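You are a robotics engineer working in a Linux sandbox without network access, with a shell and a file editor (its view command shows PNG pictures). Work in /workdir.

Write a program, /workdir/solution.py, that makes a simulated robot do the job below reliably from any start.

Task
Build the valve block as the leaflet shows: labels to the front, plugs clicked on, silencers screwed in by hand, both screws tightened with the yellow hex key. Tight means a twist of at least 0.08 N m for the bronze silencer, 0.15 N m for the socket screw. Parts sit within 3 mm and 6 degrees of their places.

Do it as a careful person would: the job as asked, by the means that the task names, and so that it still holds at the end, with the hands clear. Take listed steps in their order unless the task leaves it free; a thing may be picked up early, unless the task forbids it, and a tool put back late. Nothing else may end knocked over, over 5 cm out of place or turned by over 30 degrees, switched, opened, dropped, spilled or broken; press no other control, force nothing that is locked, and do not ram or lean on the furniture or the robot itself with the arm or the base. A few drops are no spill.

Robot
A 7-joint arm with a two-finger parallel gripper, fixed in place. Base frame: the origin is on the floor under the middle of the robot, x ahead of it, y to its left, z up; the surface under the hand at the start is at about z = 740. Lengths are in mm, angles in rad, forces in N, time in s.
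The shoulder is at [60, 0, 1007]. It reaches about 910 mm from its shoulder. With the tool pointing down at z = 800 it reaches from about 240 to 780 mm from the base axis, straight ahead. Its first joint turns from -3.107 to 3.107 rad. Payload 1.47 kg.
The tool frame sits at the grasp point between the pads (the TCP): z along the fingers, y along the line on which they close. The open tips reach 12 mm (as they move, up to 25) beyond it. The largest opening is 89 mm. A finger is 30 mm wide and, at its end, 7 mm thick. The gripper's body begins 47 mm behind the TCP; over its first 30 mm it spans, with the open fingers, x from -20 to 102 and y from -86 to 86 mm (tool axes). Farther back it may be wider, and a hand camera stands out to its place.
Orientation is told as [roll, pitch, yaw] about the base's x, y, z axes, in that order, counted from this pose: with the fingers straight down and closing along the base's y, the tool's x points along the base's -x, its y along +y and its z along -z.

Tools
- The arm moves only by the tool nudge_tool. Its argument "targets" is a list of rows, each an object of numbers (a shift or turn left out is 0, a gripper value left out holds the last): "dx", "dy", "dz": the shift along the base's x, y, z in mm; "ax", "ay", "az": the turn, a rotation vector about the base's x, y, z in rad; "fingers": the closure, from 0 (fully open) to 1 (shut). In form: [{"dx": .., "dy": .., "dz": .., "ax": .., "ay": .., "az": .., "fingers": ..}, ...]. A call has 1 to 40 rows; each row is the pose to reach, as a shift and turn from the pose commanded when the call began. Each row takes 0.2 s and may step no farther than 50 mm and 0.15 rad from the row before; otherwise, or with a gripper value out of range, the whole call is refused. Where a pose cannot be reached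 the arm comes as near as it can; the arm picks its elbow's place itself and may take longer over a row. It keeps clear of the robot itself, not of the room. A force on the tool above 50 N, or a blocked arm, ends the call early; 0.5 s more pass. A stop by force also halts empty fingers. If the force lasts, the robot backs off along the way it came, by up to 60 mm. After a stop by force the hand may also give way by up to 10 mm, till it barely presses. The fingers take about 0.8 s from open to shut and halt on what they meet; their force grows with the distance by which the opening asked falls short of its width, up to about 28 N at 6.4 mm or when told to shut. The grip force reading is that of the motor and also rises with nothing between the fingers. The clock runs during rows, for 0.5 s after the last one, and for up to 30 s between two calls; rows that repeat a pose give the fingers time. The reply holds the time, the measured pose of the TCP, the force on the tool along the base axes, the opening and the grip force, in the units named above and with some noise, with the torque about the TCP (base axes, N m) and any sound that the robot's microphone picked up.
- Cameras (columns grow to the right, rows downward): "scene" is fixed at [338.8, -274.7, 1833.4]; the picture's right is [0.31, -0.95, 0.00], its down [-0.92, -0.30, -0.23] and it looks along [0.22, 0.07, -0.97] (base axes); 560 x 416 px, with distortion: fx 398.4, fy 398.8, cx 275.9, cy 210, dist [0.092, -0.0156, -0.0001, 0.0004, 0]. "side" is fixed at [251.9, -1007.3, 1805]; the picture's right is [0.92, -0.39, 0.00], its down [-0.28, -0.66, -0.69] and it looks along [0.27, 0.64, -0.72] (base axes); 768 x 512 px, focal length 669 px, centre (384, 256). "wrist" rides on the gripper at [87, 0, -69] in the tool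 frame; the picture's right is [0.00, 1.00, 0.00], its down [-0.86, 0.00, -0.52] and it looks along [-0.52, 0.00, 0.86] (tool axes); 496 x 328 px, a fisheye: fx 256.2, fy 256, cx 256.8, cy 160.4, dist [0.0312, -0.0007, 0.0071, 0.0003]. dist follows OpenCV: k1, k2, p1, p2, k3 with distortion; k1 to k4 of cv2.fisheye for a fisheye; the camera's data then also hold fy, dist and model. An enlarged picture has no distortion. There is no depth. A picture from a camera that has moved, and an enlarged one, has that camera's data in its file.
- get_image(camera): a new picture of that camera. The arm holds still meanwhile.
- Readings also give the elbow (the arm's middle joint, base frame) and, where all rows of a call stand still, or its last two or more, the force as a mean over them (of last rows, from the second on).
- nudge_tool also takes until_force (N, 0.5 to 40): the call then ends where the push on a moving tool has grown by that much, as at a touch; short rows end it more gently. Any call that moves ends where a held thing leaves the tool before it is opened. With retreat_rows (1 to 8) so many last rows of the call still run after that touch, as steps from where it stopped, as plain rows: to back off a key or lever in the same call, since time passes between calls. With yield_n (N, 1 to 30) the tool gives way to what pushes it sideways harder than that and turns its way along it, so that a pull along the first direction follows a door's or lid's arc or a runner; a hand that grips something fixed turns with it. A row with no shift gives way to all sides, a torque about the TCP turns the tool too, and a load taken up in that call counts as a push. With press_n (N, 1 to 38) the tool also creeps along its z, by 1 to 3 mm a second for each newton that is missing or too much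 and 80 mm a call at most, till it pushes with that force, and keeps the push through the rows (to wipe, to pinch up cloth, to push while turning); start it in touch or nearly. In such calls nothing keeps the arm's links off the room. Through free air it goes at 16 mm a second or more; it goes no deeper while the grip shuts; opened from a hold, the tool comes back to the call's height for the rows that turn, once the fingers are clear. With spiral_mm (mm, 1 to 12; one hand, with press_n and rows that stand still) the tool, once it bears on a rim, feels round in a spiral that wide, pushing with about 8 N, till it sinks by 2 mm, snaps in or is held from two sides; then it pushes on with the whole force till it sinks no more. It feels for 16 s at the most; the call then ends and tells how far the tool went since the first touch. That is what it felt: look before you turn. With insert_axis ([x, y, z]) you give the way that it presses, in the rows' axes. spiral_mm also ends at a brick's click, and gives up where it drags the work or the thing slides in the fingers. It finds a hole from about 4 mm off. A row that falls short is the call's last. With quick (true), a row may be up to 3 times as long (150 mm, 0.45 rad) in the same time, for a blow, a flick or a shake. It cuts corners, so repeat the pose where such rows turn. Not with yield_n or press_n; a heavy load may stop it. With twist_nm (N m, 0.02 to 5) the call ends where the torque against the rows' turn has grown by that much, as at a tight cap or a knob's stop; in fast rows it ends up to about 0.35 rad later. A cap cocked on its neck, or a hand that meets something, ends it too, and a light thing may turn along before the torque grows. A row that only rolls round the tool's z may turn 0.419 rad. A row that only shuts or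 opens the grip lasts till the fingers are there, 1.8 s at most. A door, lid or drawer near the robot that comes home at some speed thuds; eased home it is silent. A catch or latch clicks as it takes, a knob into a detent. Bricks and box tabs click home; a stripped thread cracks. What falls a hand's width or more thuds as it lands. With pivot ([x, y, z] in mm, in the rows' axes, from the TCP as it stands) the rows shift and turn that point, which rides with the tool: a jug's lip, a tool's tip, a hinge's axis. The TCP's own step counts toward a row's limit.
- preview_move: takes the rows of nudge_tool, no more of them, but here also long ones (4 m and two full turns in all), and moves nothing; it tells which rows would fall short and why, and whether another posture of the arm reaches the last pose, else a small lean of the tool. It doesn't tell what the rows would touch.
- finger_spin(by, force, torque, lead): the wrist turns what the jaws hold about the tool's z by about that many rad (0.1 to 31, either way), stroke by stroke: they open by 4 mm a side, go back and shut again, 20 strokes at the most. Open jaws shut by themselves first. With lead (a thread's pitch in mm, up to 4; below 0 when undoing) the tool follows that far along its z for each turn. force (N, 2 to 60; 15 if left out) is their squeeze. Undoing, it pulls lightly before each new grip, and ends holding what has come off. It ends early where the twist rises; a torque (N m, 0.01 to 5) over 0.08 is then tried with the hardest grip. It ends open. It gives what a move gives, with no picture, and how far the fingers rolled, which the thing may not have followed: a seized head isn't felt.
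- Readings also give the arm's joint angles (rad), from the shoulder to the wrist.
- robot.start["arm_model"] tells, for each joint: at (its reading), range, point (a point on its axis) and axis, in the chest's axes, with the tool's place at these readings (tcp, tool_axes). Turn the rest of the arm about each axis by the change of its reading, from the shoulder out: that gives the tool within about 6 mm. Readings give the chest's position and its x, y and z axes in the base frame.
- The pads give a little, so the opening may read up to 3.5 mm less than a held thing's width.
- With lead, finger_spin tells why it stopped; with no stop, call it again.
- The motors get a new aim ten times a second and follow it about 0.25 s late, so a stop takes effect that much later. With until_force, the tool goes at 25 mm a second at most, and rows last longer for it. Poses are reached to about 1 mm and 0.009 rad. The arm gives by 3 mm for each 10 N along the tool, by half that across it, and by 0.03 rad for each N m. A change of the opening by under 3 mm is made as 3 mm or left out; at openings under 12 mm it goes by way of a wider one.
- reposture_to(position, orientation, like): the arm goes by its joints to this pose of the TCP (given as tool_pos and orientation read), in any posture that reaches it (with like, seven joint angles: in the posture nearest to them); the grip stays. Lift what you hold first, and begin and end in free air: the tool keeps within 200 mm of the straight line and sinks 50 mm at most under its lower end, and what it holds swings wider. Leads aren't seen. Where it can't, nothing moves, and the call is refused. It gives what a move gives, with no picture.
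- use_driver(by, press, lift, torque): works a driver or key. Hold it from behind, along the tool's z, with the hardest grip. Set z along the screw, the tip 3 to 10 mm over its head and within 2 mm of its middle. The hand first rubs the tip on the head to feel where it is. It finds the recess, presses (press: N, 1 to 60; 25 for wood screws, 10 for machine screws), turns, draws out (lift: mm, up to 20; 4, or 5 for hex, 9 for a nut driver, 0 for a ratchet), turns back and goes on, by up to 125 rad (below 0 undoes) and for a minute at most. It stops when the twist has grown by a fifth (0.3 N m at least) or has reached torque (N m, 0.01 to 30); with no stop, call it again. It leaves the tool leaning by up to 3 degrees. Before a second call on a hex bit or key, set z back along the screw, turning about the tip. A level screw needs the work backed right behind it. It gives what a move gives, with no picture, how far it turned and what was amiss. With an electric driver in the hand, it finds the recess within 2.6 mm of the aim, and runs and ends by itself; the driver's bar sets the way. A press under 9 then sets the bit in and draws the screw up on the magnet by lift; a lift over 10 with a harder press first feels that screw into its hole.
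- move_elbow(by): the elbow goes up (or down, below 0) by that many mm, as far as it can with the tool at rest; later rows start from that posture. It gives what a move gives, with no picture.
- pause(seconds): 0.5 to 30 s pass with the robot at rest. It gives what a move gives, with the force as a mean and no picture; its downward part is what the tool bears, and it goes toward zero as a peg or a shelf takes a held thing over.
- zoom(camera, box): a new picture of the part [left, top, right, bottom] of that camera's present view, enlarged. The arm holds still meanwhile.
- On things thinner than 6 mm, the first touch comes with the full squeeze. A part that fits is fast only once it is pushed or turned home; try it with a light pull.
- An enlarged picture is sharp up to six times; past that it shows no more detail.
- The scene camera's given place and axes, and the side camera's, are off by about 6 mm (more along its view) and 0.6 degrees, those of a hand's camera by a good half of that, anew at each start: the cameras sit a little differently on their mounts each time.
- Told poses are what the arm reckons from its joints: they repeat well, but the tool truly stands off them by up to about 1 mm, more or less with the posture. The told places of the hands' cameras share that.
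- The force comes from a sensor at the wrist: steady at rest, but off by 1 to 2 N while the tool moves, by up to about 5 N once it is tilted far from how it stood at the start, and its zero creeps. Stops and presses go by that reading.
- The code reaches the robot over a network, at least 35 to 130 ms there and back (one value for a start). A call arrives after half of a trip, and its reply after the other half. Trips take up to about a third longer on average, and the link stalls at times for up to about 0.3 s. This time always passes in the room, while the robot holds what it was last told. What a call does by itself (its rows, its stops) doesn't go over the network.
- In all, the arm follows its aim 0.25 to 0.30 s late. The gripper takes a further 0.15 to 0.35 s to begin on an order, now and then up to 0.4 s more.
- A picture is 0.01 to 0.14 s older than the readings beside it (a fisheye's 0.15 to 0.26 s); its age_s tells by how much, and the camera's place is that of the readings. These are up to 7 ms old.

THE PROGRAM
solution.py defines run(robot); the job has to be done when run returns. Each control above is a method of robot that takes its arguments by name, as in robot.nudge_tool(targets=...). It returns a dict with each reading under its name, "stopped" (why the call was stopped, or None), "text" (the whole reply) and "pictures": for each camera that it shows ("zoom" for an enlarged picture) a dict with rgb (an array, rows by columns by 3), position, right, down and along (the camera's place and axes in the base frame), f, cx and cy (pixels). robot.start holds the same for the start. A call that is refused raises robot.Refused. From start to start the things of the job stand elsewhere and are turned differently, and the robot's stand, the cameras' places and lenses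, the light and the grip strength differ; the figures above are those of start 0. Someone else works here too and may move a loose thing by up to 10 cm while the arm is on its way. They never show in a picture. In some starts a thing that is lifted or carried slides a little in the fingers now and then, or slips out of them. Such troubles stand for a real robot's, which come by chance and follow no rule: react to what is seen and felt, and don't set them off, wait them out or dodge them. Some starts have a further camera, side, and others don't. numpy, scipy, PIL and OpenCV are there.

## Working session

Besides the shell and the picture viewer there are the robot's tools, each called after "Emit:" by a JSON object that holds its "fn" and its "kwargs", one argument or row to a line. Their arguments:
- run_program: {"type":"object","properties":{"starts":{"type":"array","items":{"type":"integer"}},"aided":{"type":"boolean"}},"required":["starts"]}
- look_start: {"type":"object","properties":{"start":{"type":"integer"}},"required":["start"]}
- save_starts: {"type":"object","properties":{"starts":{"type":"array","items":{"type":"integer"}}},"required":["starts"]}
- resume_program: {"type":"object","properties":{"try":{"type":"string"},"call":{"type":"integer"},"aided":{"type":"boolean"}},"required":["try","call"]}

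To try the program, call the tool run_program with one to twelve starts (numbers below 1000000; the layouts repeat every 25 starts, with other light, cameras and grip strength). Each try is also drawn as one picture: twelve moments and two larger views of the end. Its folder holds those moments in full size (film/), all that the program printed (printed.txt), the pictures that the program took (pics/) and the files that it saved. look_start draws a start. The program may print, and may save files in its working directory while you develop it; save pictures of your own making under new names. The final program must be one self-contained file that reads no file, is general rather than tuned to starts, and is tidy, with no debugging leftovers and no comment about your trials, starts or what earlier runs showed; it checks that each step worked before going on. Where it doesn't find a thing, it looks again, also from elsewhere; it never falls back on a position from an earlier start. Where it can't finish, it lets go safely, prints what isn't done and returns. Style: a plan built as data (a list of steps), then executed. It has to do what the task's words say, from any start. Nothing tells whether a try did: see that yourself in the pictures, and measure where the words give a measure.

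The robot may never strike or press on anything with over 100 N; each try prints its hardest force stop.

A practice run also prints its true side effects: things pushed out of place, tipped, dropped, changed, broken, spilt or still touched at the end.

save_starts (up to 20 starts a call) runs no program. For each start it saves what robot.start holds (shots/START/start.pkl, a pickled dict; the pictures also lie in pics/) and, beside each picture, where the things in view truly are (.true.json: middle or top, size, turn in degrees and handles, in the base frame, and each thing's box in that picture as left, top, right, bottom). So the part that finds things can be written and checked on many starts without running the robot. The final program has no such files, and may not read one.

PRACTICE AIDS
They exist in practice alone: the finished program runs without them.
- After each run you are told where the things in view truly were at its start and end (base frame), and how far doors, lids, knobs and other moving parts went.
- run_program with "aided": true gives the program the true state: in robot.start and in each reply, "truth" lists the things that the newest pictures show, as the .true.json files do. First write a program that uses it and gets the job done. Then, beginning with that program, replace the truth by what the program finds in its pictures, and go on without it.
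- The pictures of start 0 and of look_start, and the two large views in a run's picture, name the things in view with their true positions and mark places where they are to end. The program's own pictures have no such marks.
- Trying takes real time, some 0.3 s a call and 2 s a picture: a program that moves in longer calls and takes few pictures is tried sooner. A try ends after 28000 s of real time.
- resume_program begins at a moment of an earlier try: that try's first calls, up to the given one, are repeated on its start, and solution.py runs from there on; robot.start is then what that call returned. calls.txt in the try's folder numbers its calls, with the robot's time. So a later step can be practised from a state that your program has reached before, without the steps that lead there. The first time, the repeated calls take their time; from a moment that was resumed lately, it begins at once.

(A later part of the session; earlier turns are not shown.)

Emit:
{"fn": "run_program", "kwargs": {
  "starts": [209,210,217,203,305,319,320,321,322,309,310,317]
}}

```text
start 209: the program ran to its end; ended at 1243 s after 697 calls; force stops 0; side effects: none; picture: runs/040_start209/film.png
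truly, at the start (base frame, mm): air valve middle [757.0, 340.0, 760.0], turned -74.0 degrees; air valve middle [695.0, 270.0, 760.0], turned -113.0 degrees; air valve middle [723.0, 169.0, 760.0], turned -91.0 degrees; blanking block middle [670.0, 368.0, 757.0], turned -9.0 degrees; clamp bar middle [482.0, 246.0, 747.0], turned -139.0 degrees; indicator plug middle [592.0, 292.0, 753.0], turned -93.0 degrees; indicator plug middle [634.0, 228.0, 753.0], turned -58.0 degrees; indicator plug middle [501.0, 81.0, 753.0], turned -115.0 degrees; bronze silencer middle [537.0, -258.0, 778.0], turned -55.0 degrees; socket screw middle [585.0, -326.0, 761.0], turned -55.0 degrees; bronze silencer middle [561.0, -292.0, 778.0], turned -55.0 degrees; socket screw middle [609.0, -361.0, 761.0], turned -55.0 degrees
truly, at the end (base frame, mm): air valve middle [640.0, -46.0, 796.0], turned -90.0 degrees; air valve middle [640.0, -14.0, 796.0], turned -91.0 degrees; air valve middle [639.0, 18.0, 796.0], turned -90.0 degrees; blanking block middle [641.0, -78.0, 793.0], turned -90.0 degrees; clamp bar middle [627.0, -30.0, 817.0], turned 90.0 degrees; indicator plug middle [654.0, -46.0, 823.0], turned 90.0 degrees; indicator plug middle [654.0, -14.0, 823.0], turned -91.0 degrees; indicator plug middle [653.0, 18.0, 823.0], turned -91.0 degrees; bronze silencer middle [658.0, 72.0, 789.0], turned -59.0 degrees; socket screw middle [628.0, 48.0, 819.0], turned 22.0 degrees; bronze silencer middle [658.0, -132.0, 789.0], turned 41.0 degrees; socket screw middle [628.0, -108.0, 820.0], turned -54.0 degrees; t-handle hex key middle [725.0, -221.0, 801.0], turned -106.0 degrees; key holder middle [725.0, -220.0, 766.0], turned -106.0 degrees; parts holder middle [573.0, -309.0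, 753.0], turned -55.0 degrees; leaflet middle [900.0, 58.0, 873.0], turned -97.0 degrees
[182] put a valve on station 2: the valve slipped out of the fingers
[697] done

start 210: the program ran to its end; ended at 1393 s after 760 calls; force stops 0; side effects: none; picture: runs/040_start210/film.png
truly, at the start (base frame, mm): air valve middle [800.0, 184.0, 760.0], turned -112.0 degrees; air valve middle [786.0, 33.0, 760.0], turned -127.0 degrees; air valve middle [687.0, 127.0, 760.0], turned 121.0 degrees; blanking block middle [688.0, 257.0, 757.0], turned -97.0 degrees; clamp bar middle [430.0, -113.0, 747.0], turned 132.0 degrees; indicator plug middle [686.0, 212.0, 753.0], turned -67.0 degrees; indicator plug middle [654.0, 68.0, 749.0], turned -147.0 degrees; indicator plug middle [726.0, 48.0, 753.0], turned -67.0 degrees; bronze silencer middle [498.0, -326.0, 778.0], turned -74.0 degrees; socket screw middle [522.0, -407.0, 761.0], turned -74.0 degrees; bronze silencer middle [510.0, -366.0, 778.0], turned -74.0 degrees; socket screw middle [534.0, -447.0, 761.0], turned -74.0 degrees; t-handle hex key middle [625.0, -403.0, 801.0], turned -126.0 degrees; parts holder middle [516.0, -387.0, 753.0], turned -74.0 degrees; key holder middle [625.0, -403.0, 766.0], turned -126.0 degrees
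truly, at the end (base frame, mm): air valve middle [640.0, -146.0, 796.0], turned -90.0 degrees; air valve middle [640.0, -114.0, 796.0], turned -90.0 degrees; air valve middle [640.0, -82.0, 796.0], turned -90.0 degrees; blanking block middle [640.0, -178.0, 793.0], turned -90.0 degrees; clamp bar middle [627.0, -130.0, 817.0], turned 90.0 degrees; indicator plug middle [654.0, -146.0, 823.0], turned 90.0 degrees; indicator plug middle [654.0, -114.0, 823.0], turned 90.0 degrees; indicator plug middle [654.0, -82.0, 823.0], turned 90.0 degrees; bronze silencer middle [658.0, -28.0, 789.0], turned -55.0 degrees; socket screw middle [628.0, -52.0, 819.0], turned -3.0 degrees; bronze silencer middle [658.0, -232.0, 789.0], turned -6.0 degrees; socket screw middle [628.0, -208.0, 820.0], turned -40.0 degrees
[150] put a valve on station 1: the valve slipped out of the fingers
[359] put a plug on valve 3: the fingers did not find the plug as it was seen
[364] put a plug on valve 3: the plug is not where it was
[484] start the right screw in its post: the screw slipped out of the fingers
[760] done

start 217: the program ran to its end; ended at 1309 s after 724 calls; force stops 0; side effects: none; picture: runs/040_start217/film.png
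truly, at the start (base frame, mm): air valve middle [794.0, 182.0, 760.0], turned 81.0 degrees; air valve middle [705.0, 134.0, 760.0], turned -103.0 degrees; air valve middle [744.0, 30.0, 760.0], turned -86.0 degrees; blanking block middle [625.0, 271.0, 757.0], turned 139.0 degrees; clamp bar middle [394.0, -61.0, 747.0], turned 26.0 degrees; indicator plug middle [498.0, 123.0, 753.0], turned -59.0 degrees; indicator plug middle [638.0, 51.0, 753.0], turned -117.0 degrees; indicator plug middle [638.0, 122.0, 749.0], turned 27.0 degrees; bronze silencer middle [544.0, -351.0, 778.0], turned -100.0 degrees; socket screw middle [529.0, -434.0, 761.0], turned -100.0 degrees; bronze silencer middle [536.0, -392.0, 778.0], turned -100.0 degrees; socket screw middle [522.0, -475.0, 761.0], turned -100.0 degrees
truly, at the end (base frame, mm): air valve middle [641.0, -146.0, 796.0], turned -90.0 degrees; air valve middle [641.0, -114.0, 796.0], turned -90.0 degrees; air valve middle [640.0, -82.0, 796.0], turned -90.0 degrees; blanking block middle [640.0, -178.0, 793.0], turned -90.0 degrees; clamp bar middle [627.0, -130.0, 817.0], turned 90.0 degrees; indicator plug middle [654.0, -82.0, 823.0], turned -90.0 degrees; indicator plug middle [655.0, -114.0, 823.0], turned 90.0 degrees; indicator plug middle [655.0, -146.0, 823.0], turned 90.0 degrees; bronze silencer middle [658.0, -28.0, 789.0], turned -103.0 degrees; socket screw middle [628.0, -52.0, 819.0], turned -10.0 degrees; bronze silencer middle [658.0, -232.0, 789.0], turned -21.0 degrees; socket screw middle [628.0, -208.0, 820.0], turned -59.0 degrees; t-handle hex key middle [722.0, -311.0, 801.0], turned -64.0 degrees
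[724] done

start 203: the program ran to its end; ended at 1315 s after 725 calls; force stops 0; side effects: none; picture: runs/040_start203/film.png
truly, at the start (base frame, mm): air valve middle [712.0, 274.0, 760.0], turned 81.0 degrees; air valve middle [660.0, 139.0, 760.0], turned -71.0 degrees; air valve middle [721.0, 94.0, 760.0], turned -89.0 degrees; blanking block middle [574.0, 289.0, 757.0], turned -7.0 degrees; clamp bar middle [433.0, -122.0, 747.0], turned 62.0 degrees; indicator plug middle [550.0, 186.0, 753.0], turned -109.0 degrees; indicator plug middle [603.0, 183.0, 753.0], turned -80.0 degrees; indicator plug middle [522.0, -12.0, 749.0], turned -19.0 degrees; bronze silencer middle [523.0, -375.0, 778.0], turned -55.0 degrees; socket screw middle [571.0, -444.0, 761.0], turned -55.0 degrees; bronze silencer middle [547.0, -410.0, 778.0], turned -55.0 degrees; socket screw middle [595.0, -479.0, 761.0], turned -55.0 degrees
truly, at the end (base frame, mm): air valve middle [640.0, -146.0, 796.0], turned -90.0 degrees; air valve middle [640.0, -114.0, 796.0], turned -90.0 degrees; air valve middle [640.0, -82.0, 796.0], turned -90.0 degrees; blanking block middle [640.0, -178.0, 793.0], turned -90.0 degrees; clamp bar middle [627.0, -130.0, 817.0], turned 90.0 degrees; indicator plug middle [654.0, -82.0, 823.0], turned -90.0 degrees; indicator plug middle [654.0, -146.0, 823.0], turned -90.0 degrees; indicator plug middle [654.0, -114.0, 823.0], turned 90.0 degrees; bronze silencer middle [658.0, -28.0, 789.0], turned -58.0 degrees; socket screw middle [628.0, -52.0, 819.0], turned 17.0 degrees; bronze silencer middle [658.0, -232.0, 789.0], turned -76.0 degrees; socket screw middle [628.0, -208.0, 819.0], turned -106.0 degrees; leaflet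 middle [881.0, -19.0, 873.0], turned -91.0 degrees
[725] done

start 305: the program ran to its end; ended at 1363 s after 753 calls; force stops 0; side effects: none; picture: runs/040_start305/film.png
truly, at the start (base frame, mm): air valve middle [750.0, 154.0, 760.0], turned -98.0 degrees; air valve middle [689.0, 100.0, 760.0], turned -96.0 degrees; air valve middle [756.0, -14.0, 760.0], turned -145.0 degrees; blanking block middle [757.0, 214.0, 757.0], turned -57.0 degrees; clamp bar middle [440.0, -177.0, 747.0], turned -98.0 degrees; indicator plug middle [586.0, 155.0, 753.0], turned -41.0 degrees; indicator plug middle [520.0, 53.0, 753.0], turned -64.0 degrees; indicator plug middle [730.0, -95.0, 753.0], turned -130.0 degrees; bronze silencer middle [569.0, -376.0, 778.0], turned -114.0 degrees; socket screw middle [535.0, -452.0, 761.0], turned -114.0 degrees; bronze silencer middle [552.0, -414.0, 778.0], turned -114.0 degrees; socket screw middle [518.0, -491.0, 761.0], turned -114.0 degrees; parts holder middle [544.0, -433.0, 753.0], turned -114.0 degrees; t-handle hex key middle [702.0, -379.0, 801.0], turned -90.0 degrees
truly, at the end (base frame, mm): air valve middle [640.0, -196.0, 796.0], turned -90.0 degrees; air valve middle [641.0, -164.0, 796.0], turned -90.0 degrees; air valve middle [640.0, -132.0, 796.0], turned -90.0 degrees; blanking block middle [640.0, -228.0, 793.0], turned -90.0 degrees; clamp bar middle [627.0, -180.0, 817.0], turned -90.0 degrees; indicator plug middle [654.0, -196.0, 823.0], turned -90.0 degrees; indicator plug middle [655.0, -164.0, 823.0], turned -90.0 degrees; indicator plug middle [654.0, -132.0, 823.0], turned 90.0 degrees; bronze silencer middle [658.0, -78.0, 789.0], turned -98.0 degrees; socket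 screw middle [628.0, -102.0, 819.0], turned -77.0 degrees; bronze silencer middle [658.0, -282.0, 789.0], turned -30.0 degrees; socket screw middle [628.0, -258.0, 820.0], turned -116.0 degrees
[260] put the blanking block on station 4: the blanking block slipped out of the fingers
[753] done

start 319: the program ran to its end; ended at 1296 s after 692 calls; force stops 0; side effects: none; picture: runs/040_start319/film.png
truly, at the start (base frame, mm): air valve middle [830.0, 224.0, 760.0], turned 69.0 degrees; air valve middle [686.0, 220.0, 760.0], turned -122.0 degrees; air valve middle [739.0, 134.0, 760.0], turned 159.0 degrees; blanking block middle [637.0, 356.0, 757.0], turned -123.0 degrees; clamp bar middle [483.0, -157.0, 747.0], turned -99.0 degrees; indicator plug middle [546.0, 220.0, 753.0], turned -66.0 degrees; indicator plug middle [539.0, 68.0, 749.0], turned -9.0 degrees; indicator plug middle [567.0, 155.0, 753.0], turned -130.0 degrees; bronze silencer middle [567.0, -346.0, 778.0], turned -106.0 degrees; socket screw middle [543.0, -426.0, 761.0], turned -106.0 degrees; bronze silencer middle [555.0, -386.0, 778.0], turned -106.0 degrees; socket screw middle [531.0, -467.0, 761.0], turned -106.0 degrees; t-handle hex key middle [711.0, -347.0, 801.0], turned -80.0 degrees
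truly, at the end (base frame, mm): air valve middle [640.0, -96.0, 796.0], turned -89.0 degrees; air valve middle [641.0, -64.0, 796.0], turned -90.0 degrees; air valve middle [640.0, -32.0, 796.0], turned -90.0 degrees; blanking block middle [640.0, -128.0, 793.0], turned -90.0 degrees; clamp bar middle [627.0, -80.0, 817.0], turned -90.0 degrees; indicator plug middle [655.0, -64.0, 823.0], turned -90.0 degrees; indicator plug middle [654.0, -96.0, 823.0], turned 91.0 degrees; indicator plug middle [654.0, -32.0, 823.0], turned -90.0 degrees; bronze silencer middle [658.0, 22.0, 789.0], turned -107.0 degrees; socket screw middle [628.0, -2.0, 819.0], turned -31.0 degrees; bronze silencer middle [658.0, -182.0, 789.0], turned -28.0 degrees; socket screw middle [628.0, -158.0, 820.0], turned -58.0 degrees; leaflet middle [873.0, -135.0, 873.0], turned -91.0 degrees
[692] done

start 320: the program ran to its end; ended at 1481 s after 805 calls; force stops 0; side effects: none; picture: runs/040_start320/film.png
truly, at the start (base frame, mm): air valve middle [653.0, 244.0, 760.0], turned -84.0 degrees; air valve middle [799.0, 152.0, 760.0], turned -63.0 degrees; air valve middle [659.0, 107.0, 760.0], turned -76.0 degrees; blanking block middle [638.0, 378.0, 757.0], turned 149.0 degrees; clamp bar middle [756.0, -15.0, 747.0], turned 103.0 degrees; indicator plug middle [545.0, 165.0, 749.0], turned -115.0 degrees; indicator plug middle [467.0, 81.0, 753.0], turned -85.0 degrees; indicator plug middle [544.0, 20.0, 753.0], turned -117.0 degrees; bronze silencer middle [488.0, -277.0, 778.0], turned -88.0 degrees; socket screw middle [490.0, -361.0, 761.0], turned -88.0 degrees; bronze silencer middle [489.0, -319.0, 778.0], turned -88.0 degrees; socket screw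 middle [492.0, -403.0, 761.0], turned -88.0 degrees
truly, at the end (base frame, mm): air valve middle [640.0, -63.0, 796.0], turned -90.0 degrees; air valve middle [641.0, -96.0, 796.0], turned -90.0 degrees; air valve middle [640.0, -32.0, 796.0], turned -90.0 degrees; blanking block middle [640.0, -128.0, 793.0], turned -90.0 degrees; clamp bar middle [627.0, -80.0, 817.0], turned -90.0 degrees; indicator plug middle [655.0, -96.0, 823.0], turned 90.0 degrees; indicator plug middle [653.0, -32.0, 823.0], turned -90.0 degrees; indicator plug middle [654.0, -63.0, 823.0], turned 90.0 degrees; bronze silencer middle [658.0, 22.0, 789.0], turned -67.0 degrees; socket screw middle [628.0, -2.0, 819.0], turned -66.0 degrees; bronze silencer middle [658.0, -182.0, 789.0], turned -63.0 degrees; socket screw middle [628.0, -158.0, 820.0], turned -85.0 degrees; t-handle hex key middle [669.0, -358.0, 801.0], turned -78.0 degrees
[242] put the blanking block on station 4: the blanking block slipped out of the fingers
[316] put a plug on valve 2: the plug slipped out of the fingers
[613] tighten the left screw with the key: the hex key slipped out of the fingers
[639] tighten the left screw with the key: the hex key has slid in the fingers
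[664] tighten the left screw with the key: the hex key slipped out of the fingers
[805] done

start 321: the program ran to its end; ended at 1323 s after 709 calls; force stops 0; side effects: none; picture: runs/040_start321/film.png
truly, at the start (base frame, mm): air valve middle [815.0, 257.0, 760.0], turned -118.0 degrees; air valve middle [678.0, 294.0, 760.0], turned -102.0 degrees; air valve middle [700.0, 233.0, 760.0], turned 115.0 degrees; blanking block middle [604.0, 362.0, 757.0], turned -12.0 degrees; clamp bar middle [421.0, -206.0, 747.0], turned -96.0 degrees; indicator plug middle [528.0, 196.0, 753.0], turned -72.0 degrees; indicator plug middle [599.0, 249.0, 753.0], turned -100.0 degrees; indicator plug middle [484.0, 108.0, 753.0], turned -94.0 degrees; bronze silencer middle [586.0, -222.0, 778.0], turned -80.0 degrees; socket screw middle [600.0, -305.0, 761.0], turned -80.0 degrees; bronze silencer middle [593.0, -263.0, 778.0], turned -80.0 degrees; socket screw middle [608.0, -346.0, 761.0], turned -80.0 degrees
truly, at the end (base frame, mm): air valve middle [640.0, -46.0, 796.0], turned -90.0 degrees; air valve middle [640.0, -14.0, 796.0], turned -90.0 degrees; air valve middle [640.0, 18.0, 796.0], turned -89.0 degrees; blanking block middle [640.0, -78.0, 793.0], turned -90.0 degrees; clamp bar middle [627.0, -30.0, 817.0], turned -90.0 degrees; indicator plug middle [654.0, -14.0, 823.0], turned -90.0 degrees; indicator plug middle [654.0, -46.0, 823.0], turned 90.0 degrees; indicator plug middle [654.0, 18.0, 823.0], turned -89.0 degrees; bronze silencer middle [658.0, 72.0, 789.0], turned -57.0 degrees; socket screw middle [628.0, 48.0, 819.0], turned -24.0 degrees; bronze silencer middle [658.0, -132.0, 789.0], turned -2.0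 degrees; socket screw middle [628.0, -108.0, 820.0], turned -120.0 degrees; parts holder middle [597.0, -284.0, 753.0], turned -80.0 degrees; leaflet middle [881.0, -50.0, 873.0], turned -96.0 degrees; t-handle hex key middle [695.0, -336.0, 801.0], turned -68.0 degrees
[709] done

start 322: the program ran to its end; ended at 1558 s after 857 calls; force stops 2, the hardest at 54 N; side effects: none; picture: runs/040_start322/film.png
truly, at the start (base frame, mm): air valve middle [866.0, 255.0, 760.0], turned -111.0 degrees; air valve middle [784.0, 213.0, 760.0], turned -88.0 degrees; air valve middle [770.0, 104.0, 760.0], turned -47.0 degrees; blanking block middle [623.0, 355.0, 757.0], turned 36.0 degrees; clamp bar middle [563.0, -153.0, 747.0], turned -70.0 degrees; indicator plug middle [603.0, 273.0, 753.0], turned -116.0 degrees; indicator plug middle [572.0, 215.0, 753.0], turned -123.0 degrees; indicator plug middle [546.0, 43.0, 753.0], turned -128.0 degrees; bronze silencer middle [645.0, -338.0, 778.0], turned -117.0 degrees; socket screw middle [606.0, -413.0, 761.0], turned -117.0 degrees; bronze silencer middle [625.0, -375.0, 778.0], turned -117.0 degrees; socket screw middle [587.0, -450.0, 761.0], turned -117.0 degrees
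truly, at the end (base frame, mm): air valve middle [691.0, -96.0, 796.0], turned -90.0 degrees; air valve middle [691.0, -63.0, 796.0], turned -90.0 degrees; air valve middle [691.0, -31.0, 796.0], turned -90.0 degrees; blanking block middle [691.0, -128.0, 793.0], turned -90.0 degrees; clamp bar middle [679.0, -80.0, 817.0], turned -90.0 degrees; indicator plug middle [705.0, -96.0, 823.0], turned -90.0 degrees; indicator plug middle [705.0, -31.0, 823.0], turned -90.0 degrees; indicator plug middle [705.0, -63.0, 823.0], turned 90.0 degrees; bronze silencer middle [708.0, 22.0, 789.0], turned -91.0 degrees; socket screw middle [678.0, -2.0, 821.0], turned 123.0 degrees; bronze silencer middle [708.0, -182.0, 789.0], turned -63.0 degrees; socket screw middle [678.0, -158.0, 820.0], turned 121.0 degrees; t-handle hex key middle [845.0, 67.0, 748.0], turned 169.0 degrees
[550] tighten the left screw with the key: the hex key has slid in the fingers
[552] tighten the left screw with the key: the hex key slipped out of the fingers
[556] tighten the left screw with the key: the hand did not get there: the force on the tool passed its limit at 50 N (the readings are from after the stop); the commanded pose is now the measured one
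[566] tighten the left screw with the key: the hex key is not where it was
[581] tighten the left screw with the key: the hex key is not where it was
[673] tighten the left screw with the key: no hex key is to be seen
[683] tighten the left screw with the key: the hex key is not where it was
[743] tighten the left screw with the key: the hex key is not where it was
[836] tighten the left screw with the key: no hex key is to be seen
[854] tighten the left screw with the key: the hand did not get there: the force on the tool passed its limit at 54 N (the readings are from after the stop); the commanded pose is now the measured one
[856] Not done from step 20 tighten the left screw with the key

start 309: the program ran to its end; ended at 1474 s after 808 calls; force stops 0; side effects: none; picture: runs/040_start309/film.png
truly, at the start (base frame, mm): air valve middle [757.0, 340.0, 760.0], turned -74.0 degrees; air valve middle [695.0, 270.0, 760.0], turned -113.0 degrees; air valve middle [723.0, 169.0, 760.0], turned -91.0 degrees; blanking block middle [670.0, 368.0, 757.0], turned -9.0 degrees; clamp bar middle [482.0, 246.0, 747.0], turned -139.0 degrees; indicator plug middle [592.0, 292.0, 753.0], turned -93.0 degrees; indicator plug middle [634.0, 228.0, 753.0], turned -58.0 degrees; indicator plug middle [501.0, 81.0, 753.0], turned -115.0 degrees; bronze silencer middle [537.0, -258.0, 778.0], turned -55.0 degrees; socket screw middle [585.0, -326.0, 761.0], turned -55.0 degrees; bronze silencer middle [561.0, -292.0, 778.0], turned -55.0 degrees; socket screw middle [609.0, -361.0, 761.0], turned -55.0 degrees
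truly, at the end (base frame, mm): air valve middle [640.0, -46.0, 796.0], turned -90.0 degrees; air valve middle [640.0, -14.0, 796.0], turned -90.0 degrees; air valve middle [640.0, 18.0, 796.0], turned -90.0 degrees; blanking block middle [640.0, -78.0, 793.0], turned -90.0 degrees; clamp bar middle [627.0, -30.0, 817.0], turned 90.0 degrees; indicator plug middle [654.0, -46.0, 823.0], turned 90.0 degrees; indicator plug middle [654.0, -14.0, 823.0], turned -90.0 degrees; indicator plug middle [654.0, 18.0, 823.0], turned -90.0 degrees; bronze silencer middle [658.0, 72.0, 789.0], turned -56.0 degrees; socket screw middle [628.0, 48.0, 819.0], turned 171.0 degrees; bronze silencer middle [658.0, -132.0, 789.0], turned 15.0 degrees; socket screw middle [628.0, -108.0, 820.0], turned 175.0 degrees; t-handle hex key middle [725.0, -221.0, 801.0], turned -105.0 degrees; key holder middle [725.0, -220.0, 766.0], turned -106.0 degrees; parts holder middle [573.0, -309.0, 753.0], turned -55.0 degrees; leaflet middle [900.0, 58.0, 873.0], turned -97.0 degrees
[361] start the left screw in its post: the screw slipped out of the fingers
[375] start the left screw in its post: the screw slipped out of the fingers
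[419] start the left screw in its post: the screw slipped out of the fingers
[807] done

start 310: the program ran to its end; ended at 1309 s after 687 calls; force stops 0; side effects: none; picture: runs/040_start310/film.png
truly, at the start (base frame, mm): air valve middle [799.0, 184.0, 760.0], turned -112.0 degrees; air valve middle [786.0, 33.0, 760.0], turned -127.0 degrees; air valve middle [687.0, 127.0, 760.0], turned 121.0 degrees; blanking block middle [688.0, 258.0, 757.0], turned -97.0 degrees; clamp bar middle [430.0, -113.0, 747.0], turned 132.0 degrees; indicator plug middle [686.0, 213.0, 753.0], turned -67.0 degrees; indicator plug middle [654.0, 68.0, 749.0], turned -147.0 degrees; indicator plug middle [726.0, 48.0, 753.0], turned -67.0 degrees; bronze silencer middle [499.0, -326.0, 778.0], turned -74.0 degrees; socket screw middle [522.0, -407.0, 761.0], turned -74.0 degrees; bronze silencer middle [510.0, -366.0, 778.0], turned -74.0 degrees; socket screw middle [534.0, -447.0, 761.0], turned -74.0 degrees
truly, at the end (base frame, mm): air valve middle [641.0, -146.0, 796.0], turned -90.0 degrees; air valve middle [640.0, -114.0, 796.0], turned -90.0 degrees; air valve middle [640.0, -82.0, 796.0], turned -90.0 degrees; blanking block middle [640.0, -178.0, 793.0], turned -90.0 degrees; clamp bar middle [627.0, -130.0, 817.0], turned 90.0 degrees; indicator plug middle [655.0, -146.0, 823.0], turned -90.0 degrees; indicator plug middle [654.0, -114.0, 823.0], turned 90.0 degrees; indicator plug middle [654.0, -82.0, 823.0], turned 90.0 degrees; bronze silencer middle [658.0, -28.0, 789.0], turned -73.0 degrees; socket screw middle [628.0, -52.0, 819.0], turned -15.0 degrees; bronze silencer middle [658.0, -232.0, 789.0], turned -3.0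 degrees; socket screw middle [628.0, -208.0, 820.0], turned -86.0 degrees
[386] lay the clamp bar on its posts: the clamp bar is not on its seat
[687] done

start 317: the program ran to its end; ended at 1292 s after 742 calls; force stops 0; side effects: none; picture: runs/040_start317/film.png
truly, at the start (base frame, mm): air valve middle [794.0, 182.0, 760.0], turned 81.0 degrees; air valve middle [705.0, 134.0, 760.0], turned -103.0 degrees; air valve middle [744.0, 30.0, 760.0], turned -86.0 degrees; blanking block middle [625.0, 271.0, 757.0], turned 139.0 degrees; clamp bar middle [394.0, -61.0, 747.0], turned 26.0 degrees; indicator plug middle [498.0, 123.0, 753.0], turned -59.0 degrees; indicator plug middle [638.0, 51.0, 753.0], turned -117.0 degrees; indicator plug middle [638.0, 122.0, 749.0], turned 27.0 degrees; bronze silencer middle [544.0, -351.0, 778.0], turned -100.0 degrees; socket screw middle [529.0, -434.0, 761.0], turned -100.0 degrees; bronze silencer middle [536.0, -392.0, 778.0], turned -100.0 degrees; socket screw middle [522.0, -475.0, 761.0], turned -100.0 degrees
truly, at the end (base frame, mm): air valve middle [641.0, -146.0, 796.0], turned -89.0 degrees; air valve middle [640.0, -82.0, 796.0], turned -90.0 degrees; air valve middle [641.0, -113.0, 796.0], turned -90.0 degrees; blanking block middle [640.0, -178.0, 793.0], turned -90.0 degrees; clamp bar middle [627.0, -130.0, 817.0], turned 90.0 degrees; indicator plug middle [653.0, -82.0, 823.0], turned -90.0 degrees; indicator plug middle [655.0, -113.0, 823.0], turned 90.0 degrees; indicator plug middle [655.0, -145.0, 823.0], turned 91.0 degrees; bronze silencer middle [658.0, -28.0, 789.0], turned -60.0 degrees; socket screw middle [628.0, -52.0, 819.0], turned -2.0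 degrees; bronze silencer middle [658.0, -232.0, 789.0], turned -66.0 degrees; socket screw middle [628.0, -208.0, 820.0], turned -156.0 degrees; t-handle hex key middle [725.0, -309.0, 801.0], turned -64.0 degrees
[172] put a valve on station 1: the valve slipped out of the fingers
[742] done
```

```bash
cd /workdir; . dev/L.sh; cat dev/L.sh; L 040_start322 0 2000 200 | grep -n "\[5[3-9][0-9]\]" | head -90
```

```text
L(){ awk -v a=$2 -v b=$3 '$1>=a && $1<=b' runs/$1/log.txt | sed 's/stopped in row [0-9]*: the //; s/force on the tool changed by as much as was asked/F/' | cut -c1-${4:-170}; }
```

View /workdir/runs/040_start322/film.png

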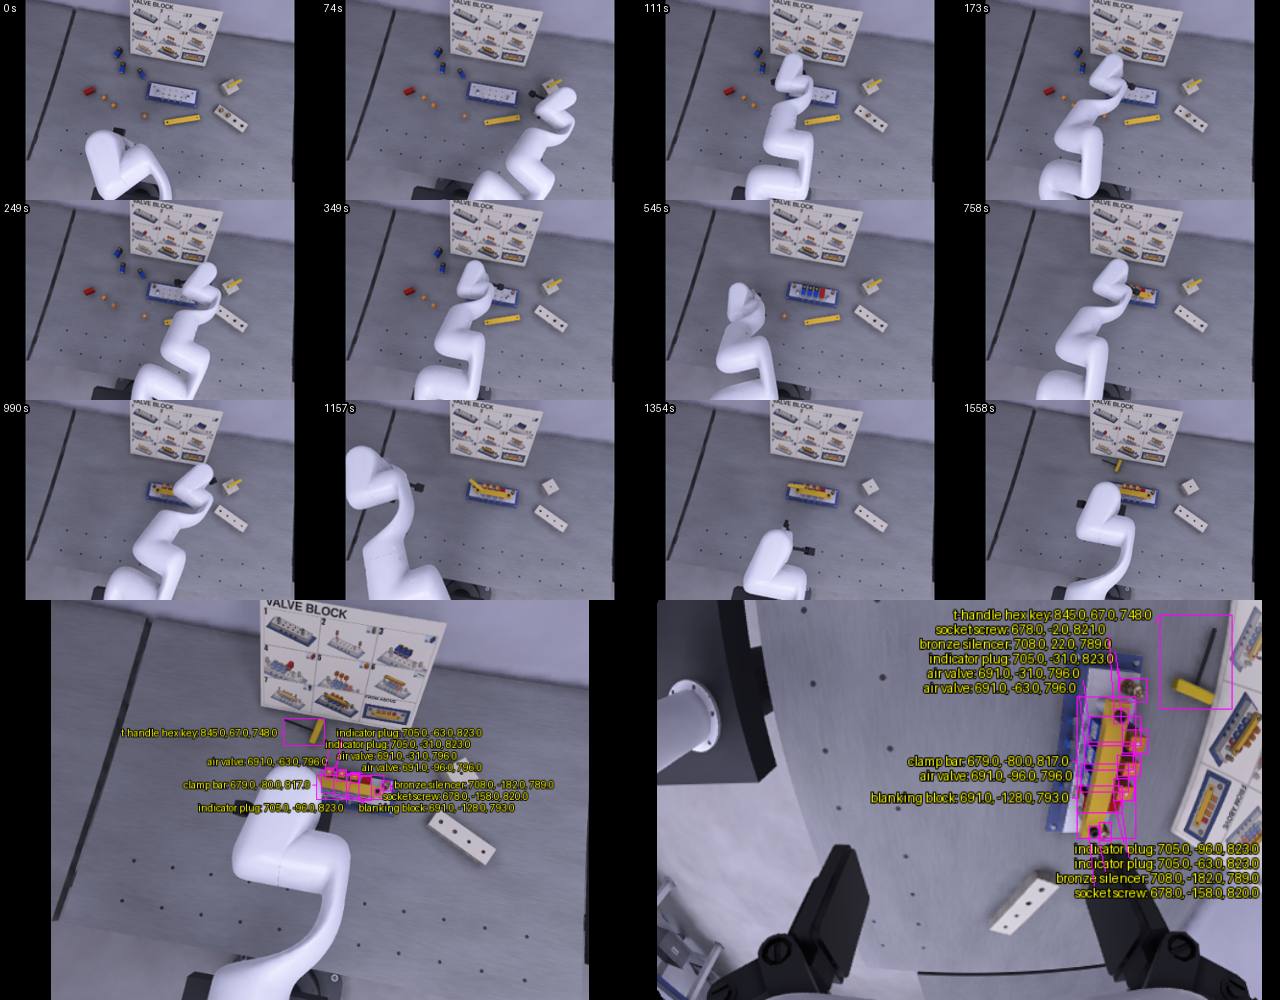

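```bash
cd /workdir; . dev/L.sh; L 040_start322 1000 1175 230 | grep -v " base \| over " | head -120; cat runs/040_start322/calls.txt | sed -n 538,562p | cut -c1-200
```

```text
538 1056.3 s nudge_tool
539 1057.9 s nudge_tool
540 1059.1 s nudge_tool
541 1059.2 s zoom
542 1060.4 s nudge_tool
543 1062.9 s nudge_tool
544 1066.3 s nudge_tool
545 1067.4 s nudge_tool
546 1068.4 s nudge_tool
547 1070.0 s nudge_tool
548 1071.1 s nudge_tool
549 1071.2 s zoom
550 1085.8 s nudge_tool
551 1087.5 s nudge_tool
552 1088.5 s nudge_tool
553 1092.4 s reposture_to
554 1093.4 s nudge_tool
555 1093.5 s zoom
556 1095.9 s reposture_to
557 1098.1 s reposture_to
558 1099.2 s nudge_tool
559 1099.2 s zoom
560 1105.5 s reposture_to
561 1106.6 s nudge_tool
562 1106.7 s zoom
```

```bash
cd /workdir; . dev/L.sh; L 040_start322 518 600 230 | grep -v " base \| over " | head -120
```

```text
 518 1029.3 pushed [-0.1  -0.12  2.29] [ 0.2  0.6 -1.6]
 519 1031.0 seek 0.808 0.022 [ 1.1 -0.1  1.3] None
 520 1032.0 eased -0.390 0.004 [ 1.2  0.1 -1.3]
 522 1036.3 wind 1.012 0.116 [ 0.1 -2.1  0.7] torque grew by the amount asked
 523 1037.4 wind 1.092 0.172 [ 0.7 -2.3  0.6] None
 524 1038.4 wind 1.172 0.146 [ 0.4 -2.8  0.6] None
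 525 1039.4 wind 1.252 0.137 [ 0.6 -2.8  1.1] None
 526 1040.4 wind 1.332 0.162 [ 0.7 -3.3  1.5] None
 527 1041.5 wind 1.392 0.136 [ 0.1 -2.9  0.7] None
 532 1046.2 tip 0.005 106.153
 532 1046.2 held 0 [-0.71  0.46  0.  ][ 0.     0.007 -0.002] P(a680 s0.51 p0.87 e0.80 m156) P(a680 s0.51 p0.87 e0.80 m156)
 535 1051.2 tap [0. 0. 0.] [-0.19 -0.03 -0.3 ] [ 0.3 -0.8  0.4]
 536 1054.2 wind 1.093 0.070 [ 0.7 -2.4  0.8] None
 541 1059.1 tip 0.000 104.727
 541 1059.1 held 0 [-0.55 -0.11  0.  ][0.001 0.006 0.001] P(a681 s0.51 p0.87 e0.58 m81) P(a681 s0.51 p0.87 e0.58 m81)
 543 1062.9 tap [0. 0. 0.] [ 0.19 -0.52 -0.02] [ 0.1 -1.1  0.3]
 544 1066.3 wind 1.096 0.119 [ 0.3 -2.2  0.8] None
 549 1071.1 tip -0.010 74.969
 549 1071.1 held 1 [20.47  2.49  4.73][ 0.043 -0.227 -0.004] P(a648 s0.49 p0.83 e0.19 m-69) P(a854 s0.53 p0.98 e0.94 m239)
 550 1085.8 !! tighten the left screw with the key: the hex key has slid in the fingers
 551 1087.5 >> held thing left the tool
 552 1088.5 !! tighten the left screw with the key: the hex key slipped out of the fingers
 556 1095.9 >> stopped: the force on the tool passed its limit at 50 N (the readings are from after the stop)
 556 1095.9 !! tighten the left screw with the key: the hand did not get there: the force on the tool passed its limit at 50 N (the readings are from after the stop); the commanded pose is now the measured one
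 559 1099.2 noticed hex key <[743.6 -94.7 685.6] yaw 0.74 zz 0.69> P(a1599 s1.00 p0.96 e0.79 m297)
 566 1113.6 !! tighten the left screw with the key: the hex key is not where it was
 575 1125.9 noticed hex key <[757.9 -77.2 743.3] yaw 0.85 zz 0.05> P(a1955 s1.00 p0.93 e0.51 m177)
 581 1138.3 !! tighten the left screw with the key: the hex key is not where it was
```

```bash
cd /workdir; cat dev/v.py; grep -n zoom runs/040_start322/calls.txt | awk -F: '{print $2}' | awk '$1>=540 {printf "%s ",$1}'; echo; python3 dev/v.py 040_start322 1 4 549p 555p 559p 562p 565p 575p 578p 580p; sed -n 550,558p runs/040_start322/calls.txt; . dev/L.sh; L 040_start322 580 900 230 | grep -v " base \| over " | head -50
```

```text
"""v.py RUN k cols call[p] ..."""
exec(open('/workdir/dev/lib.py').read())
out([shown(sys.argv[1],int(c.rstrip('p')),float(sys.argv[2]),c.endswith('p')) for c in sys.argv[4:]],cols=int(sys.argv[3]))
541 549 555 559 562 566 569 572 575 578 581 584 587 590 593 595 598 601 604 607 609 612 615 618 621 624 627 630 633 636 638 641 644 647 650 652 655 658 661 664 667 670 673 676 679 683 687 690 693 696 698 701 704 707 710 712 715 718 721 724 727 730 733 736 739 743 747 750 753 756 758 761 764 767 770 772 775 778 781 784 787 790 793 796 799 801 804 807 810 813 815 818 821 824 827 830 833 836 839 842 844 847 850 853 
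550 1085.8 s nudge_tool
551 1087.5 s nudge_tool
552 1088.5 s nudge_tool
553 1092.4 s reposture_to
554 1093.4 s nudge_tool
555 1093.5 s zoom
556 1095.9 s reposture_to
557 1098.1 s reposture_to
558 1099.2 s nudge_tool
 581 1138.3 !! tighten the left screw with the key: the hex key is not where it was
 673 1274.0 !! tighten the left screw with the key: no hex key is to be seen
 676 1277.8 noticed hex key <[718.3 -64.3 743.3] yaw 1.08 zz 0.05> P(a1763 s1.00 p0.97 e0.66 m244)
 683 1290.5 !! tighten the left screw with the key: the hex key is not where it was
 736 1368.0 noticed hex key <[ 801.6 -135.1  705.5] yaw 1.22 zz 0.72> P(a1631 s1.00 p0.98 e0.71 m262)
 743 1380.8 !! tighten the left screw with the key: the hex key is not where it was
 836 1517.8 !! tighten the left screw with the key: no hex key is to be seen
 853 1541.5 noticed hex key <[708.2  20.7 743.1] yaw 1.00 zz 0.35> P(a1042 s1.00 p0.82 e0.49 m61)
 854 1555.4 >> stopped: the force on the tool passed its limit at 54 N (the readings are from after the stop)
 854 1555.4 !! tighten the left screw with the key: the hand did not get there: the force on the tool passed its limit at 54 N (the readings are from after the stop); the commanded pose is now the measured one
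 855 1557.3 >> heard: thud
 856 1558.3 !! Not done from step 20 tighten the left screw with the keyTraceback (most recent call last):
  File "/workdir/dev/v.py", line 3, in <module>
    out([shown(sys.argv[1],int(c.rstrip('p')),float(sys.argv[2]),c.endswith('p')) for c in sys.argv[4:]],cols=int(sys.argv[3]))
         ~~~~~^^^^^^^^^^^^^^^^^^^^^^^^^^^^^^^^^^^^^^^^^^^^^^^^^^^^^^^^^^^^^^^^^^^
  File "<string>", line 43, in shown
  File "<string>", line 34, in getview
KeyError: 565
```

```bash
cd /workdir; python3 dev/v.py 040_start322 0.8 4 549p 555p 559p 562p 566p 575p 578p 853p
```

```text
(no output)
```

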